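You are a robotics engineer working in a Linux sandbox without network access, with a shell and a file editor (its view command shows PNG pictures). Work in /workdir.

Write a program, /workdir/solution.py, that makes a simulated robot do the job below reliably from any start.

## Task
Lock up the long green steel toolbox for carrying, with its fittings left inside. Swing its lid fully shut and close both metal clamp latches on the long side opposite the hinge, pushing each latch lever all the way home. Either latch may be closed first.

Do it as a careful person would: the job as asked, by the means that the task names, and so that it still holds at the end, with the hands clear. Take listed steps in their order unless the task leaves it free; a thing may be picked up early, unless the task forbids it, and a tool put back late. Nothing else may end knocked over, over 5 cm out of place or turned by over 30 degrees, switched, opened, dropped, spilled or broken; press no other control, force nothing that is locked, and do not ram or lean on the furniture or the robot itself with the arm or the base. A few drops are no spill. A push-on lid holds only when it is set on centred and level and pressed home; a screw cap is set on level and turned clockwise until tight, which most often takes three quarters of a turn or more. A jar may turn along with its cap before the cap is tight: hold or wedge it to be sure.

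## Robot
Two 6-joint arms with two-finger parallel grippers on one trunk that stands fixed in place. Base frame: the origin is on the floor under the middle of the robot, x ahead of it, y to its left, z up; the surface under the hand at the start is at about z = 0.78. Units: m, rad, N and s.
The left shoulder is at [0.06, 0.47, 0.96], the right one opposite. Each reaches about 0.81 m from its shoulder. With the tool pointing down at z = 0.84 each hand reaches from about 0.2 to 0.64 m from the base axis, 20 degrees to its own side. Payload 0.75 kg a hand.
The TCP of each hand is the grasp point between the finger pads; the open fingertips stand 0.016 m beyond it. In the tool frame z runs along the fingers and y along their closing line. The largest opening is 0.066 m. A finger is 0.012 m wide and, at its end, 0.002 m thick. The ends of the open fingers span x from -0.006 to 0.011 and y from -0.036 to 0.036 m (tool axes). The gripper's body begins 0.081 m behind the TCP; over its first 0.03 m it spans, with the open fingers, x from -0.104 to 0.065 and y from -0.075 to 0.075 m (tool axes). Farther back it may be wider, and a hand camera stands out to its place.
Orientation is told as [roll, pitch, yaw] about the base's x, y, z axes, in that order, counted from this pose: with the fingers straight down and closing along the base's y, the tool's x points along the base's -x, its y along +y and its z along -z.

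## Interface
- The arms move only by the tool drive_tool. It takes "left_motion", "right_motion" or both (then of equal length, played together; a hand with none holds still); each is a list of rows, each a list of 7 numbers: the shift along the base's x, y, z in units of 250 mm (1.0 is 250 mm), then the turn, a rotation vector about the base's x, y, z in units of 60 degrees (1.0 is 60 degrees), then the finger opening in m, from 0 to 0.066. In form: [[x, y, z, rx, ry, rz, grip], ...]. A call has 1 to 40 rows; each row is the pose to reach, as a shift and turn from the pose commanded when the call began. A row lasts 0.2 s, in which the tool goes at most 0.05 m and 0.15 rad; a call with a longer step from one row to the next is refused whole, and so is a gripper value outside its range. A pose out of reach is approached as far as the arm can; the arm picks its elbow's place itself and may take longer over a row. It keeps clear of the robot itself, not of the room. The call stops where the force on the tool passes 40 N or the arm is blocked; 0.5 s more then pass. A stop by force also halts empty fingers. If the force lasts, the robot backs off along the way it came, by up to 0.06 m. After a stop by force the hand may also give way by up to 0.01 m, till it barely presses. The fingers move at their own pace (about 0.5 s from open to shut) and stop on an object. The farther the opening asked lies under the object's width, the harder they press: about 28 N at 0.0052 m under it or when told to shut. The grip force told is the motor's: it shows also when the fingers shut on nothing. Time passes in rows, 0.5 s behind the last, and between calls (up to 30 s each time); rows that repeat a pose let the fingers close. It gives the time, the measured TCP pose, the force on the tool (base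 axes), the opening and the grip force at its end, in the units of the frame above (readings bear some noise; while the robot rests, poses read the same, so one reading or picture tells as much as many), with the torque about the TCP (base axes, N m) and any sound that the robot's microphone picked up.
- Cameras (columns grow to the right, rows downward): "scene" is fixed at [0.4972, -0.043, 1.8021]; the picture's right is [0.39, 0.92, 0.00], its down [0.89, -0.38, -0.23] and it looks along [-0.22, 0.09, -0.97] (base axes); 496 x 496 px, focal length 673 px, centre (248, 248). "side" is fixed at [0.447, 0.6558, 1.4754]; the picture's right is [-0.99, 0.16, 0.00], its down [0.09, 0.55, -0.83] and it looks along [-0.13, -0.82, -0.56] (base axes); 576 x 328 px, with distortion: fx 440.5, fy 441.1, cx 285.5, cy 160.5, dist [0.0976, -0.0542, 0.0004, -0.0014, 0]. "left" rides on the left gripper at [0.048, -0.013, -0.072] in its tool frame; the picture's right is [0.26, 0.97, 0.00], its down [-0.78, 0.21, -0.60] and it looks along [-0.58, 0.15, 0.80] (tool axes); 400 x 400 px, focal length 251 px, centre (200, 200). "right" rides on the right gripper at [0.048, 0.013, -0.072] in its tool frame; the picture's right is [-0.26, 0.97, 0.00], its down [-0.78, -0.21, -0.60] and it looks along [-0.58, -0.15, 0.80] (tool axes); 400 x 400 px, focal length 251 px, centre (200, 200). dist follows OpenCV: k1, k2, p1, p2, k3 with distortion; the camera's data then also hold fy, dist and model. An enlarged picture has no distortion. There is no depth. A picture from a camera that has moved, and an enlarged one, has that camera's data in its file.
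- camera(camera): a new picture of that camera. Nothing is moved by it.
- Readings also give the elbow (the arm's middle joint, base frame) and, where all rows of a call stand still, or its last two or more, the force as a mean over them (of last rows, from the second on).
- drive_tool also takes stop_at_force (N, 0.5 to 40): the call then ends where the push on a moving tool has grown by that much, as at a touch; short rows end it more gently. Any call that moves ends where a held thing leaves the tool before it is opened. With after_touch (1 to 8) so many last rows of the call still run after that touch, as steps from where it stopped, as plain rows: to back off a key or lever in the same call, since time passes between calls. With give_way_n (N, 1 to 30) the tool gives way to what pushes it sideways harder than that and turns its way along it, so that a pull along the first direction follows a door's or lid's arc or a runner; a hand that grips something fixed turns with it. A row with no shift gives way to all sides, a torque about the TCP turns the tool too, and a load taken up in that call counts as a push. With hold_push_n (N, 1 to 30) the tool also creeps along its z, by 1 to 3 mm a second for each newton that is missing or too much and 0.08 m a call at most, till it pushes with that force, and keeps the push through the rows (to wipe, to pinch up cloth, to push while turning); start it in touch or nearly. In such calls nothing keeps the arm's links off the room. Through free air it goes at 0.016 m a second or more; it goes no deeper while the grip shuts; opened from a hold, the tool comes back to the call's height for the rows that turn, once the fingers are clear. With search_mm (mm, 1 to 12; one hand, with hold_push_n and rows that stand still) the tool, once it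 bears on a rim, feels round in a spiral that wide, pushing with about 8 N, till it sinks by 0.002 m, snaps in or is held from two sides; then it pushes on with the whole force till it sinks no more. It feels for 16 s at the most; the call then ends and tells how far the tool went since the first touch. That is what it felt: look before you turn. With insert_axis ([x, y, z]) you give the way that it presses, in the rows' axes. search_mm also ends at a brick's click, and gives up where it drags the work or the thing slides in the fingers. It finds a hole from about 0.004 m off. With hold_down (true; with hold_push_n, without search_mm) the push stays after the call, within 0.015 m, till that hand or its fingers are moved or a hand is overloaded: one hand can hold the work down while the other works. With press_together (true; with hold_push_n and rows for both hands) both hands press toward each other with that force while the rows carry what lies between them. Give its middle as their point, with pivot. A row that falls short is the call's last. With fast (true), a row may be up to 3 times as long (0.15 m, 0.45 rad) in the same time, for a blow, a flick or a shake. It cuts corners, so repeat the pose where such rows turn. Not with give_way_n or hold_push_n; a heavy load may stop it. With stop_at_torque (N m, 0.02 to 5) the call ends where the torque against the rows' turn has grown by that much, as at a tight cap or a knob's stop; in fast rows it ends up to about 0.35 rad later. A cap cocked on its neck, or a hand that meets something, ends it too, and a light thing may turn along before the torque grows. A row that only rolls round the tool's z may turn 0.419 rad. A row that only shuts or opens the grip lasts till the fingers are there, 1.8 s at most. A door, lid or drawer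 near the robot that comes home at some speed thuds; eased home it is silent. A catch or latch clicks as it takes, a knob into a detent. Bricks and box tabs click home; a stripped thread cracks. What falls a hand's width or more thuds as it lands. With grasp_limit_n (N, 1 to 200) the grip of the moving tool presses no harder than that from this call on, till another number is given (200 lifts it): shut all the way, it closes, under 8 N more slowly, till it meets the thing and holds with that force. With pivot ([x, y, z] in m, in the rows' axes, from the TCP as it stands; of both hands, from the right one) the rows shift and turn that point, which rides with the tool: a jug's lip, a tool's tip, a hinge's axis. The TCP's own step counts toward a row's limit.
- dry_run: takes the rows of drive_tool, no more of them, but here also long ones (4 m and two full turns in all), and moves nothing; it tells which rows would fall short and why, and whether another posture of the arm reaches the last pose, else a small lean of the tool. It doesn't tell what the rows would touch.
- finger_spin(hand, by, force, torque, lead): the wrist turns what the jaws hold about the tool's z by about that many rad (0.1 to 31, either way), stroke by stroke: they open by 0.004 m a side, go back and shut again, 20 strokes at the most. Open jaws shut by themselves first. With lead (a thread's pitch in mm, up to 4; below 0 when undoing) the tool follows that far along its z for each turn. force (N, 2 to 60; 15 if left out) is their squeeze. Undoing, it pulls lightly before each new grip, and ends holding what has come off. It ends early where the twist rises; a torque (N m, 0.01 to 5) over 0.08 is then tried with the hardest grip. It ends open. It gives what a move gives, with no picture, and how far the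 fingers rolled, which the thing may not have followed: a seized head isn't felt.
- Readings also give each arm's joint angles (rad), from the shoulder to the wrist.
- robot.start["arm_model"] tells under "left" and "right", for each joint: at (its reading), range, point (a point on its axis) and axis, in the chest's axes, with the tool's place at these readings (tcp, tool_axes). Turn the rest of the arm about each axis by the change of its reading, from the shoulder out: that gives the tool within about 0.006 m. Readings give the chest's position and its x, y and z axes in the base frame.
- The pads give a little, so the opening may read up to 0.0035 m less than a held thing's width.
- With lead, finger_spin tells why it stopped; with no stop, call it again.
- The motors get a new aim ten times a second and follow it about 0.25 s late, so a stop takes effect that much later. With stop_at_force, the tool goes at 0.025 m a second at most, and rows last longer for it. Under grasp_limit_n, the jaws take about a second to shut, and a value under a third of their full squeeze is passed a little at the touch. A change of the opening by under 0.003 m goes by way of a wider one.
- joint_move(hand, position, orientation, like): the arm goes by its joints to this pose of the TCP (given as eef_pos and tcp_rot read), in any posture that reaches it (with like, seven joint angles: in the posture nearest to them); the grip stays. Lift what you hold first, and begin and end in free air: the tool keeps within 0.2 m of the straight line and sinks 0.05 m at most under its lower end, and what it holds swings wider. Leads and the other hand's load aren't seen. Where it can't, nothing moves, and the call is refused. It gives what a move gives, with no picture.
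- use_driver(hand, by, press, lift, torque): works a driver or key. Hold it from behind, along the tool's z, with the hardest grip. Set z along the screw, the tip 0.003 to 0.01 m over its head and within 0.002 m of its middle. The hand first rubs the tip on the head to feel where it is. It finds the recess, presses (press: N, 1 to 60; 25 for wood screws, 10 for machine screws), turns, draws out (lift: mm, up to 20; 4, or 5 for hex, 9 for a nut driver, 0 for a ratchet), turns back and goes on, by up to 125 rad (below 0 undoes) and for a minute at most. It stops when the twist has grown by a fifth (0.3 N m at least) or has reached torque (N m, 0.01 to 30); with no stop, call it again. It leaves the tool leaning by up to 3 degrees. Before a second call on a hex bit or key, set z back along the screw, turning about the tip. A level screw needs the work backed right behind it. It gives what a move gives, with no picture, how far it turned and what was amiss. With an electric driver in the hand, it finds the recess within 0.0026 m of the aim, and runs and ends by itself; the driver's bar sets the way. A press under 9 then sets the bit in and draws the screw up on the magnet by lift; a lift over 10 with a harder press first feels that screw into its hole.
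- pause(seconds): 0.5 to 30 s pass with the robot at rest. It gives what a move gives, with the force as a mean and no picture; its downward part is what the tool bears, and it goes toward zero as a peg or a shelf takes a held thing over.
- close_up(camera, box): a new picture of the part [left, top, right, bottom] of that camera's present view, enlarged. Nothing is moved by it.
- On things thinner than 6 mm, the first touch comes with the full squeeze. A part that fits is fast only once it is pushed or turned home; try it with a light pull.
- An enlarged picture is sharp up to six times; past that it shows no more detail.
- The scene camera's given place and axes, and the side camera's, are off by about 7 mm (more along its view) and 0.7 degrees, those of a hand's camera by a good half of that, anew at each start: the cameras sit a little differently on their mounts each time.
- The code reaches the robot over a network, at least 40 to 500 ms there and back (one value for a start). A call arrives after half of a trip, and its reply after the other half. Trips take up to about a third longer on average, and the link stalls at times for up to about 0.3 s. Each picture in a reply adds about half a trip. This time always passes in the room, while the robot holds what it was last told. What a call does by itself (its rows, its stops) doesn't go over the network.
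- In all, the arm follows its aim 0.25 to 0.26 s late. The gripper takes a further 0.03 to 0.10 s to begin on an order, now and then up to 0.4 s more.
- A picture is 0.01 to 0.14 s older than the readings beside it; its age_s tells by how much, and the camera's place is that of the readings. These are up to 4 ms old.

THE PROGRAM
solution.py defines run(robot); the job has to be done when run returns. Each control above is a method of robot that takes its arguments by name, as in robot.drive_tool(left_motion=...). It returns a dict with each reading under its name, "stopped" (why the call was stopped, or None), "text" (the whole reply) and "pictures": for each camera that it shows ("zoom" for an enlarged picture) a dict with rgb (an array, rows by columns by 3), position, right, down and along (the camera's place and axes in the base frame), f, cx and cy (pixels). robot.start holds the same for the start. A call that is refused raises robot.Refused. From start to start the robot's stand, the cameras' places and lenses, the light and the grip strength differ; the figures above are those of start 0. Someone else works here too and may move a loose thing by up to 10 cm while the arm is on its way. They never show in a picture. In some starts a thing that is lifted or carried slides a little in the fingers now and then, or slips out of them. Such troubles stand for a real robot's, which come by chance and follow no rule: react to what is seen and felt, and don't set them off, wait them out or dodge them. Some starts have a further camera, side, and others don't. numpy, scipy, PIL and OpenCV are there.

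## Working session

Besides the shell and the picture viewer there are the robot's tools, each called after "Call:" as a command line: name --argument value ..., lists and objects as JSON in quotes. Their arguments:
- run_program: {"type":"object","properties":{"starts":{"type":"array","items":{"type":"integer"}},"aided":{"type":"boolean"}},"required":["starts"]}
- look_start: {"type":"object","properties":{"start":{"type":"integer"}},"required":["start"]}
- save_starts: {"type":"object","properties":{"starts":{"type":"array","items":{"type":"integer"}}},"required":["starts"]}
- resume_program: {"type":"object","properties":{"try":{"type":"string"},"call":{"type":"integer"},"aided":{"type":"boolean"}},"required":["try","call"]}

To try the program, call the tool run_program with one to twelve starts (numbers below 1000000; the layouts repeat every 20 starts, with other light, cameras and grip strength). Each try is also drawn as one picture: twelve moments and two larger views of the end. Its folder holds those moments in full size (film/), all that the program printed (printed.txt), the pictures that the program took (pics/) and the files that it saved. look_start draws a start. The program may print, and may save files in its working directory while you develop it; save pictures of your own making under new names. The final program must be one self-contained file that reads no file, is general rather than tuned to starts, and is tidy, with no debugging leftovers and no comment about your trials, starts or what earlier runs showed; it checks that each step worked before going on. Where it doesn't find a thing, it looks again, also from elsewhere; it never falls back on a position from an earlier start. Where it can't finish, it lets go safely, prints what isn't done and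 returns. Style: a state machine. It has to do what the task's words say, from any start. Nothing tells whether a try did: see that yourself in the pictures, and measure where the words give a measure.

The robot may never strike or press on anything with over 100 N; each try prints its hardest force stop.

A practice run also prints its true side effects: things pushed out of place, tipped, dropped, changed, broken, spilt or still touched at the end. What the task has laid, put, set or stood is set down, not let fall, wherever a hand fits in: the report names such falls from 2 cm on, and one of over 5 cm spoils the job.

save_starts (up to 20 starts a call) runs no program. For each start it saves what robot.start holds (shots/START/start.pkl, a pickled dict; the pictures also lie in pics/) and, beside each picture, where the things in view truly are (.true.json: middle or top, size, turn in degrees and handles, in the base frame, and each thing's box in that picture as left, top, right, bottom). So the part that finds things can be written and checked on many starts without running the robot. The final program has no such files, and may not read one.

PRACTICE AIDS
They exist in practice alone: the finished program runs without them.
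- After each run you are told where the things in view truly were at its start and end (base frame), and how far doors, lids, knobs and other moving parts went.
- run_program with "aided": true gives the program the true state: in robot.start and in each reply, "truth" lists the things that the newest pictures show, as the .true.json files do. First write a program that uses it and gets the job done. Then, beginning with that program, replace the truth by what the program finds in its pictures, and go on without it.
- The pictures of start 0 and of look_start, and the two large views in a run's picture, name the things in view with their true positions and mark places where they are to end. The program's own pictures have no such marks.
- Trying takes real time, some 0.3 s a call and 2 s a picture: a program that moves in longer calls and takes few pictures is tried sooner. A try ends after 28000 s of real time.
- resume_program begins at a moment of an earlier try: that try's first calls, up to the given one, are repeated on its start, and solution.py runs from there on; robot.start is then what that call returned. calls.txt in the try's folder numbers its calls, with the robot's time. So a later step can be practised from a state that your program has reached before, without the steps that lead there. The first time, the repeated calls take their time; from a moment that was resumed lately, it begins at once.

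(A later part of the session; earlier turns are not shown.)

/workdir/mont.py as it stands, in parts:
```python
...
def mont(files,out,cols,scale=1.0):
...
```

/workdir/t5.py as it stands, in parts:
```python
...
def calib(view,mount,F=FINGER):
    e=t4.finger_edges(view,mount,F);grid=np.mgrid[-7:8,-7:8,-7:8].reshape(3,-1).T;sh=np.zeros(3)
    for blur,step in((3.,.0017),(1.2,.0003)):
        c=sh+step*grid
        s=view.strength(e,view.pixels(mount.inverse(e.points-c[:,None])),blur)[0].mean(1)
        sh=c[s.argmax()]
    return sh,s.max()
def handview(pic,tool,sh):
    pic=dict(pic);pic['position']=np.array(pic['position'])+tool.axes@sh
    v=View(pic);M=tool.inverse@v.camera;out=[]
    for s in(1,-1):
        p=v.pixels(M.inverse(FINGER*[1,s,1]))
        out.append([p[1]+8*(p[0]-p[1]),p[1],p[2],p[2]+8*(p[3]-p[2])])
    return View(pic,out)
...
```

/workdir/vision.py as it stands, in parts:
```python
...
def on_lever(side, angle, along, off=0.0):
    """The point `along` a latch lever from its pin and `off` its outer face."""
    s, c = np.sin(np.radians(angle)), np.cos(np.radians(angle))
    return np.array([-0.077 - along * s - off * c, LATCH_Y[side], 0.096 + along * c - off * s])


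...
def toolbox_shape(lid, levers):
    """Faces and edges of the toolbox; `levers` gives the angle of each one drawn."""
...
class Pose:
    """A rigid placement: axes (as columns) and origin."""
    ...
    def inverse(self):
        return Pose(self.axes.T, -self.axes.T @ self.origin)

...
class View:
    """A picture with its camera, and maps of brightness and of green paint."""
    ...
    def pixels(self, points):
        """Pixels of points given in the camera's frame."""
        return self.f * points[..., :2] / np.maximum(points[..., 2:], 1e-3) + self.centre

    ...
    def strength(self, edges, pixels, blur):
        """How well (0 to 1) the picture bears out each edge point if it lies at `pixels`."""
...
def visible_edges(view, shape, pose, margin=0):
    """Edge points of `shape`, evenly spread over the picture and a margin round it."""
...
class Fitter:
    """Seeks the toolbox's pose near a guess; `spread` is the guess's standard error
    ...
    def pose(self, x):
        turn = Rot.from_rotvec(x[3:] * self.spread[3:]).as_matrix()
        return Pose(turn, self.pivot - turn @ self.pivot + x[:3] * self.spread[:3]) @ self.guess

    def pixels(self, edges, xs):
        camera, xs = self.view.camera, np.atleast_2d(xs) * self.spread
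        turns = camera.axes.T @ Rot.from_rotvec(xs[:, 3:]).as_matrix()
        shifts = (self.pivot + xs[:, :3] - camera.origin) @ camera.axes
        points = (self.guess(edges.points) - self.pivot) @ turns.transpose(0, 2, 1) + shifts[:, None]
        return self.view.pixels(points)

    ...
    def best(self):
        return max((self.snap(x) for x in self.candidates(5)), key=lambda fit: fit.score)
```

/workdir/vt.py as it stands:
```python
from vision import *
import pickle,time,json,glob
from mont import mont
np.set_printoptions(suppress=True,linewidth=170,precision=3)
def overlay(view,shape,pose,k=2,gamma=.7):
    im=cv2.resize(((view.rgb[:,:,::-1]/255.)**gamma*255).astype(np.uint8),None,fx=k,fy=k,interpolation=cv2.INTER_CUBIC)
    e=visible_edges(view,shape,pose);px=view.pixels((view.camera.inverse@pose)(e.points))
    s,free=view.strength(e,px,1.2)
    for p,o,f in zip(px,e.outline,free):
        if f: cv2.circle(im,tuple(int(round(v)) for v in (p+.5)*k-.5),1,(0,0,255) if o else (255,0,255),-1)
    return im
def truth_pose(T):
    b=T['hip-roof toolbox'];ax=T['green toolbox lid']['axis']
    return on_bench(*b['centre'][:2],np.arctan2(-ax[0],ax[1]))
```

View /workdir/v/a.png

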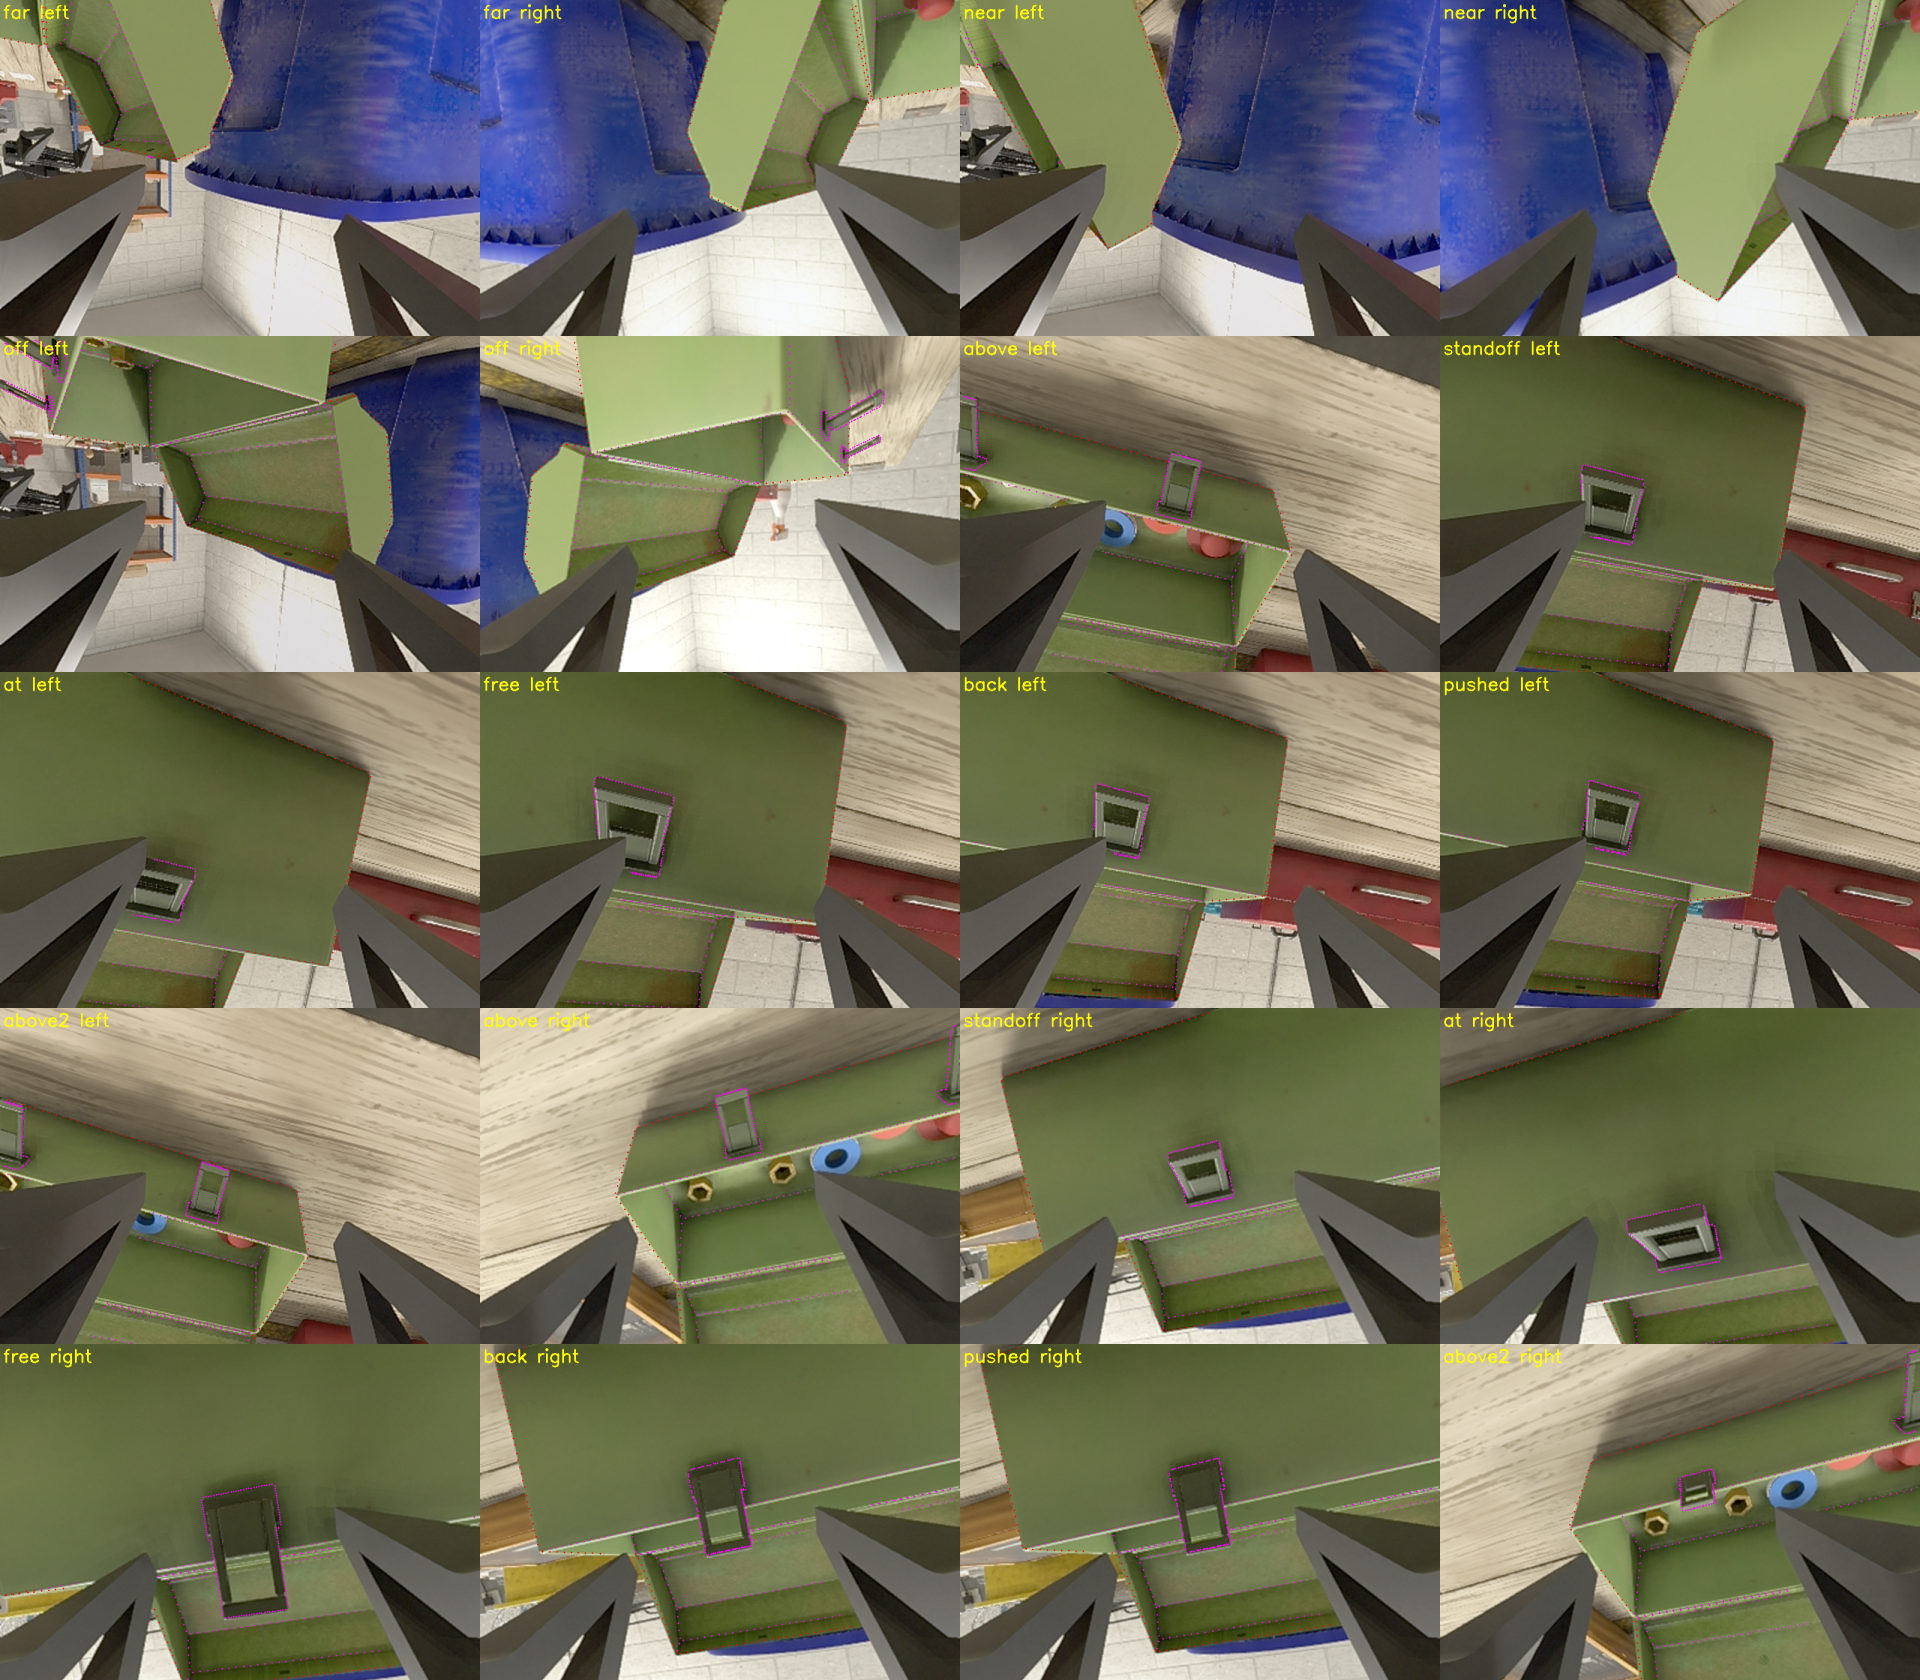

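```bash
cd /workdir && cat > t6.py <<'EOF'
from t5 import *
def lever_scores(v,pose,lid,side,angles):
    out=[]
    for a in angles:
        e=visible_edges(v,toolbox_shape(lid,{side:a}),pose)
        px=v.pixels((v.camera.inverse@pose)(e.points))+np.arange(-1,2)[:,None,None]*e.normals
        st,free=v.strength(e,px,1.2);st=st.max(0);m=(e.parts==side)&free[1]
        out.append(((st[m]-.3).sum(),st[m].mean() if m.any() else 0,(st-.3)@free[1]))
    return np.array(out)
if __name__=='__main__':
 angles=np.arange(0,116,5)
 for s in sys.argv[1:]:
  log=pickle.load(open(f'runs/008_start{s}/log.pkl','rb'));ims=[];SH={}
  for e in log:
    if e['cam'] not in('left','right') or e['grip']<.06 or e['tag'] in('far','near'): continue
    tool=Pose(e['pose'][1],e['pose'][0]);v=View(e['pic']);sh,sc=calib(v,tool.inverse@v.camera)
    v=handview(e['pic'],tool,sh);T=e['truth'];g=truth_pose(T);lid=T['green toolbox lid']['now']
    tr=T[('rear' if e['cam']=='left' else 'front')+' green toolbox latch']['now']
    shape=toolbox_shape(lid,{})
    f=Fitter(v,shape,g,tool.origin,[.015]*3+[.06]*3).best()
    err=g@f.pose.inverse
    t=time.time();S=lever_scores(v,f.pose,lid,e['cam'],angles)
    print(s,e['tag'],e['cam'],'score %.0f sup %.2f'%(f.score,f.support),((err(tool.origin)-tool.origin)*1000).round(1),'true',tr,'est',angles[S.argmax(0)],S.max(0).round(2),'%.1fs'%(time.time()-t),S[:,0].round().astype(int))
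EOF
(python3 t6.py 4 > v/o4.txt & python3 t6.py 5 6 > v/o5.txt; wait; cat v/o4.txt v/o5.txt)
```

```text
4 off left score 96 sup 0.88 [-9.9 -6.6 -4.8] true 110.0 est [110 110 110] [ 32.59   0.76 111.24] 1.8s [  5  -2  -4  -4  -7  -7  -8  -8  -7  -8 -10 -10  -8  -7  -7  -6  -2   0   5   8  11  21  33  23]
4 off right score 106 sup 0.79 [2.7 1.5 0.7] true 110.0 est [110 110 110] [ 28.67   0.71 106.92] 2.1s [-2 -2  7  7  0 -3 -4 -5 -7 -7 -8 -9 -7 -6 -5 -2 -3 -1  4  7  9 16 29 25]
4 above left score 153 sup 0.88 [  0.9 -12.4   4.5] true 110.0 est [100  75 100] [ 28.97   0.62 145.41] 2.1s [ 0 -2 -2  1  3 -1 -2 -2  1  6 10  7  8 13 14 22 22 21 24 24 29 28 28 24]
4 standoff left score 119 sup 0.81 [-12.  -21.8   4.3] true 110.0 est [115 105 115] [ 23.76   0.66 104.27] 2.4s [-5 -7 -6 -4 -2 -2 -2 -1 -2 -2 -4 -5 -2 -1 -4 -2 -4 -3  3 -3  9 20 22 24]
4 at left score 117 sup 0.82 [-11.1 -21.3   3.3] true 110.0 est [ 25 105 105] [ 23.78   0.65 100.9 ] 2.6s [ -1   6   7   9  23  24  12   9  -2 -11  -9  -3  -5  -8  -6  -9   3  -5  -3  -1   3  15   6  13]
4 free left score 87 sup 0.68 [ -6.9 -18.4   4.6] true 36.6 est [35 35 40] [28.42  0.65 88.39] 2.3s [  4   5   4   8  12  14  20  28  23  16   1   0   2  -3  -3  -1   1  -2  -8 -11 -14 -16 -17 -17]
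4 back left score 120 sup 0.83 [-11.9 -18.5   6.2] true 36.6 est [40 45 40] [ 18.95   0.78 100.45] 1.4s [  2   3   6   8   9  10  17  16  19  19  12   8   1   6   1   0   8   6   0  -4  -6  -9 -11 -13]
4 pushed left score 122 sup 0.83 [-10.6 -19.    6. ] true 36.6 est [35 45 35] [ 18.55   0.72 103.08] 2.1s [  1   2   6   8  10  13  17  19  18  16  10   4  -1   3  -2  -2   3   0  -4  -5  -7 -10 -11 -12]
4 above2 left score 152 sup 0.92 [  1.2 -11.1   4.8] true 36.6 est [20 25 20] [ 11.94   0.74 117.1 ] 2.0s [  9   5   7   9  12  10   8   7   2  -2  -1  -1  -1  -1   2   1  -5  -8  -7  -8  -9 -10 -10  -9]
4 above right score 130 sup 0.84 [ 5.4 -1.9  0.6] true 110.0 est [95 75 95] [ 22.66   0.64 118.65] 2.4s [-1 -3 -2  0  5  2 -1 -2 -1  6  6  5  6  9 12 17 16 16 17 23 22 20 20 17]
4 standoff right score 132 sup 0.89 [ 3.8 -1.6  3.9] true 110.0 est [110 105 110] [ 26.16   0.69 113.58] 2.5s [-15 -16 -17 -16 -14 -14 -13  -9 -10  -9  -9  -9   0  -4  -4  -2  -2   4   3   6  18  24  26  16]
4 at right score 153 sup 0.82 [ 3.4 -1.5  2.3] true 110.0 est [110 110 110] [ 20.28   0.61 128.26] 2.3s [-11  -6  -5  -5  -4   9   0  -3  -5 -15 -16 -12 -13 -13 -13 -14  -1  -8  -6  -5   4  16  20  13]
4 free right score 106 sup 0.72 [ 5.9 -2.5  1.8] true 0.1 est [10  0 10] [ 38.28   0.6  102.03] 2.4s [ 35  33  38  37  25  23  10  12  13   2  -1  -5  -5  -1 -10  -7  -7  -6 -11 -18 -23 -25 -26 -25]
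4 back right score 125 sup 0.80 [ 4.3 -2.   2.2] true 0.1 est [5 0 5] [ 40.85   0.67 119.7 ] 2.3s [ 40  41  38  27  24  18  18  10   7   4   1   4   2  -7  -4  -5   1  -2 -10 -10 -15 -17 -19 -20]
4 pushed right score 129 sup 0.82 [ 3.7 -2.2  2.1] true 0.0 est [0 0 0] [ 42.16   0.67 127.  ] 2.1s [ 42  42  32  28  25  19  19  12   7   4   1   6   1  -6  -4  -4   2  -2  -9  -9 -13 -15 -17 -18]
4 above2 right score 146 sup 0.85 [ 6.4 -3.2  0.6] true 0.0 est [0 0 0] [ 21.73   0.7  116.21] 2.8s [ 22  15  12   8  10   6   5  -2  -6  -7  -7  -6  -5  -6  -5  -5  -8 -12 -12 -10  -9  -8  -8 -12]
5 off left score 113 sup 0.89 [-3.4 -4.6  0.7] true 110.0 est [110 110 110] [ 30.74   0.75 115.41] 2.1s [ 12  18   9   6   3  -3  -7  -9  -8  -8  -9 -10 -10  -8  -7  -4  -4  -3   2   7   8  18  31  24]
5 off right score 107 sup 0.83 [-1.1 -1.5 -2.7] true 110.0 est [110 110 110] [ 28.43   0.72 109.44] 2.0s [16 10  5  3 -4 -5 -7 -8 -7 -6 -7 -6 -7 -7 -4 -2 -3 -1  4  9  8 16 28 23]
5 above left score 127 sup 0.82 [ 5.8 -1.6  4. ] true 110.0 est [100  80 100] [ 22.82   0.61 115.37] 2.2s [-2 -4 -4 -2  2  0 -2 -2  1  7 10  6 10 12 14 20 21 18 19 22 23 22 21 19]
5 standoff left score 129 sup 0.90 [-0.6 -9.7  7.2] true 110.0 est [110 110 110] [ 21.23   0.63 109.41] 1.9s [-10 -12 -11 -10  -7  -6  -5  -3  -5  -5  -6  -7  -3  -2  -4  -3  -5  -3  -2  -2  10  18  21  15]
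5 at left score 131 sup 0.81 [-0.3 -9.6  5.7] true 110.0 est [110 110 110] [ 19.9    0.63 111.77] 2.3s [-12   0   5   7   7  19   8   5  -7 -11 -12  -2  -6  -6 -10 -11  -2  -6  -5  -6   6  11  20   6]
5 free left score 101 sup 0.69 [ 1.5 -8.6  5.6] true 29.6 est [30 30 30] [ 47.92   0.7  116.45] 2.1s [ 25  24  22  25  32  37  48  37  34  15  14   7  -1   4  -3  -6  -9  -5  -8 -12 -18 -21 -23 -23]
5 back left score 118 sup 0.76 [-2.  -8.7  6.9] true 29.6 est [30 35 30] [ 35.99   0.74 116.07] 2.0s [ 14  15  21  24  25  30  36  31  27  14   7   8   0  -1  -3  -3   2   4  -2  -7 -11 -13 -16 -18]
5 pushed left score 120 sup 0.80 [-1.4 -8.4  8.2] true 29.6 est [25 35 30] [ 32.11   0.74 119.63] 2.3s [ 11  16  21  24  24  32  30  28  21  14   6   6   4  -3  -4   1   1  -4  -6 -11 -13 -15 -16 -19]
5 above2 left score 130 sup 0.84 [ 4.8 -0.7  4.6] true 29.6 est [20 25 25] [ 8.89  0.66 95.73] 2.1s [  8   4   4   6   9   7   6  -2  -5  -5  -5  -4  -4  -4  -4  -2  -3  -7 -11 -11 -10 -10 -10 -10]
5 above right score 149 sup 0.87 [-0.3  7.6 -0.1] true 110.0 est [100  80 100] [ 25.36   0.61 134.76] 2.3s [-1 -2 -3  0  1  1  0 -2  0  4  9  6  8 11 13 19 20 19 21 22 25 24 23 21]
5 standoff right score 146 sup 0.95 [-7.8  5.8 -2.3] true 110.0 est [105 105 110] [ 15.77   0.68 117.72] 2.5s [ -9 -10 -10 -11  -9  -9  -8  -5  -3  -6  -6  -7  -2   3  -1   3  -2  -1   4   1  11  16  16   7]
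5 at right score 164 sup 0.90 [-7.1  5.2 -1.5] true 110.0 est [100 100 100] [  9.34   0.54 121.29] 1.9s [-16 -13  -7  -4   2  -7 -10 -15 -13 -12  -6  -9 -10  -8  -8   5  -7  -4  -4  -3   9   4   8  -1]
5 free right score 81 sup 0.65 [-5.4  5.8 -3.6] true 23.7 est [15 25 15] [38.36  0.75 98.1 ] 2.3s [ 25  24  30  38  35  38  34  29   7   7   3  -1  -4   5  -1  -2  -2   1   0  -9 -12 -14 -15 -16]
5 back right score 117 sup 0.81 [-7.6  7.5 -2.6] true 23.7 est [25 30 25] [ 29.05   0.78 107.64] 2.1s [ 16  17  21  21  28  29  28  20  12   8   3   7   5  -2  -2  -2   2   3  -6  -7  -9 -11 -11 -13]
5 pushed right score 122 sup 0.84 [-8.2  7.3 -2.9] true 0.1 est [10  5 10] [ 34.32   0.75 113.19] 2.2s [ 33  34  34  26  24  19  17  10   8   5   1   7   6  -4  -2  -2   3   4   0  -5  -7  -9 -10 -11]
5 above2 right score 160 sup 0.85 [-1.   5.9  0.1] true 0.1 est [ 0 25 30] [ 20.02   0.74 126.17] 1.9s [ 20  14  12   9  11   8  13   1  -5  -7  -7  -5  -5  -5  -5  -4  -3  -4  -6  -9  -9 -12 -13 -12]
6 off left score 184 sup 0.91 [18.  13.7 12.9] true 110.0 est [  5 115 115] [ 28.78   0.67 157.81] 1.8s [ 13  29   8   6   5  -1  -5  -9 -10  -9  -8  -6  -7  -5  -3  -2   0   1   4   2   2   4  12  15]
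6 off right score 161 sup 0.91 [-4.9  5.  -3.4] true 110.0 est [115 115 115] [ 20.81   0.68 141.14] 1.8s [-3  0  1  2  5  2 -2 -5 -4 -4 -6 -6 -5 -6 -4 -7 -5 -1  0  4  3  7 18 21]
6 above left score 216 sup 0.95 [-2.4  6.9  1.7] true 110.0 est [95 75 95] [ 21.74   0.66 185.1 ] 2.2s [ 7  3  8 12 12  6  2 -1  0  6  5  5  9 11 13 17 17 16 18 22 22 21 21 17]
6 standoff left score 145 sup 0.93 [ 3.9 27.8 -0.5] true 110.0 est [100  80 100] [ 14.13   0.85 120.51] 1.9s [-10 -13 -13 -13  -9  -8  -8  -7  -7  -6   1   5   6   0   1   1   2   5  -1   9  14  14   5   1]
6 at left score 116 sup 0.92 [ 6.7 26.4 -1.6] true 110.0 est [100 100  85] [12.15  0.81 92.85] 1.9s [-10 -10 -11 -11 -13 -12  -9  -7  -7   4   5  -5  -6  -4   3   4   1  11   1   2  12   9   2  -2]
6 free left score 135 sup 0.96 [ 5.3 26.1 -3.6] true 110.0 est [110 110 110] [ 17.03   0.56 112.08] 2.0s [ -9  -8 -11 -12  -9  -8  -8  -8  -7  -6  -4   0   2   2   0   1   2   6  -1   3   1   8  17   9]
6 back left score 133 sup 0.92 [ 1.7 26.7 -1.3] true 110.0 est [100 100 100] [ 21.55   0.78 114.93] 1.0s [-8 -8 -6 -5 -3 -3 -2  0  2 -2 -3  3  1  2  1  1  2  6  1 14 22 18 19 10]
6 pushed left score 136 sup 0.91 [ 1.4 25.9 -0.3] true 110.0 est [100 100 100] [ 23.67   0.8  122.41] 1.3s [-3 -3 -3 -3 -1  0  2  3 -5 -6  5  6  4  8  1  2  9  6  9 18 24 22 15 10]
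6 above2 left score 191 sup 0.93 [-8.   5.8 -6.2] true 110.0 est [115 115 115] [ 21.32   0.66 159.62] 1.1s [ 2  3  6  7  8 10 11  6  6  3  0  5  8  7  7  8  8 12 15 16 19 20 19 21]
6 above right score 209 sup 0.93 [ 3.  -1.9  0.5] true 110.0 est [100  75 100] [ 24.33   0.66 178.57] 1.0s [ 0  2  3 10  8  5  7  0  0  6  6  4  6  8 10 17 17 15 19 20 24 23 23 20]
6 standoff right score 150 sup 0.80 [-3.3  5.1  7.6] true 110.0 est [100 100 105] [ 16.48   0.64 125.94] 1.0s [-17 -20 -19 -19 -16 -15 -14 -12 -11  -9  -5  -1   3  -3  -1   8  -2  -1  -1  11  16  16   7   4]
6 at right score 152 sup 0.92 [-0.4  5.7  3.3] true 110.0 est [110 110  90] [ 10.68   0.47 110.12] 1.0s [-18 -15 -14 -14 -13  -8 -11 -15 -14 -22 -23 -23 -19 -12  -5 -14   3  -5  -5  -6   6   0  11  -1]
6 free right score 117 sup 0.77 [3.9 3.3 3.4] true 0.0 est [0 0 0] [ 39.93   0.78 128.78] 1.1s [ 40  36  39  35  23  21  10  12  17   5   3   1   7   9  -7  -5  -4  -4 -10 -14 -16 -18 -18 -19]
6 back right score 165 sup 0.83 [-2.3  2.9  5.6] true 0.0 est [0 0 0] [ 47.76   0.75 175.36] 1.1s [ 48  47  38  33  29  28  24  17   8   2   3  12   7  -4  -1  -3   2  -3 -11 -12 -16 -19 -19 -22]
6 pushed right score 167 sup 0.84 [-1.3  3.9  3.8] true 0.0 est [10  0  5] [ 46.78   0.76 173.45] 1.1s [ 47  47  47  34  28  22  22  16  11   2   0   9   9  -5  -2  -2   2  -1  -9 -11 -14 -16 -18 -20]
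6 above2 right score 216 sup 0.93 [ 1.3 -2.2  1.6] true 0.0 est [5 5 5] [ 18.92   0.69 172.48] 1.1s [ 16  19  15  13  12   6   5  -1  -7  -8  -8  -8  -8  -8  -9  -7  -8 -11 -14 -16 -15 -16 -16 -16]
```

```bash
cd /workdir && cat > t7.py <<'EOF'
from t5 import *
ims=[]
for s,tag,c in((6,'free','right'),(4,'free','right'),(5,'free','left'),(6,'standoff','right'),(4,'off','left'),(4,'above','left'),(6,'above2','right'),(5,'back','left')):
    log=pickle.load(open(f'runs/008_start{s}/log.pkl','rb'));e=[e for e in log if e['tag']==tag and e['cam']==c][0]
    tool=Pose(e['pose'][1],e['pose'][0]);v=View(e['pic']);sh,sc=calib(v,tool.inverse@v.camera)
    v=handview(e['pic'],tool,sh);T=e['truth'];g=truth_pose(T);lid=T['green toolbox lid']['now']
    lv={'left':T['rear green toolbox latch']['now'],'right':T['front green toolbox latch']['now']}
    f=Fitter(v,toolbox_shape(lid,lv),g,tool.origin,[.015]*3+[.06]*3).best()
    M=v.camera.inverse@f.pose;mid=M(on_lever(c,lv[c],.016));p=v.pixels(mid);r=v.f*.03/mid[2];k=240/r
    A=np.array([[k,0,240-k*p[0]],[0,k,240-k*p[1]]])
    im=cv2.warpAffine(v.rgb[:,:,::-1].astype(np.float32),A,(480,480),flags=cv2.INTER_CUBIC).clip(0,255)
    im=((im/np.percentile(im,97)).clip(0,1)**.7*255).astype(np.uint8);im2=im.copy()
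    for al in(0,.01,.02,.03,.038):
        for y in(-.012,-.008,0,.008,.012):
            q=A@np.r_[v.pixels(M(on_lever(c,lv[c],al,.002)+y*EY)),1];cv2.circle(im2,tuple(int(x) for x in q),2,(0,0,255),-1)
    ims+=[im,im2]
mont(ims,'v/a.png',4,1)
EOF
python3 t7.py
```

```text
(no output)
```

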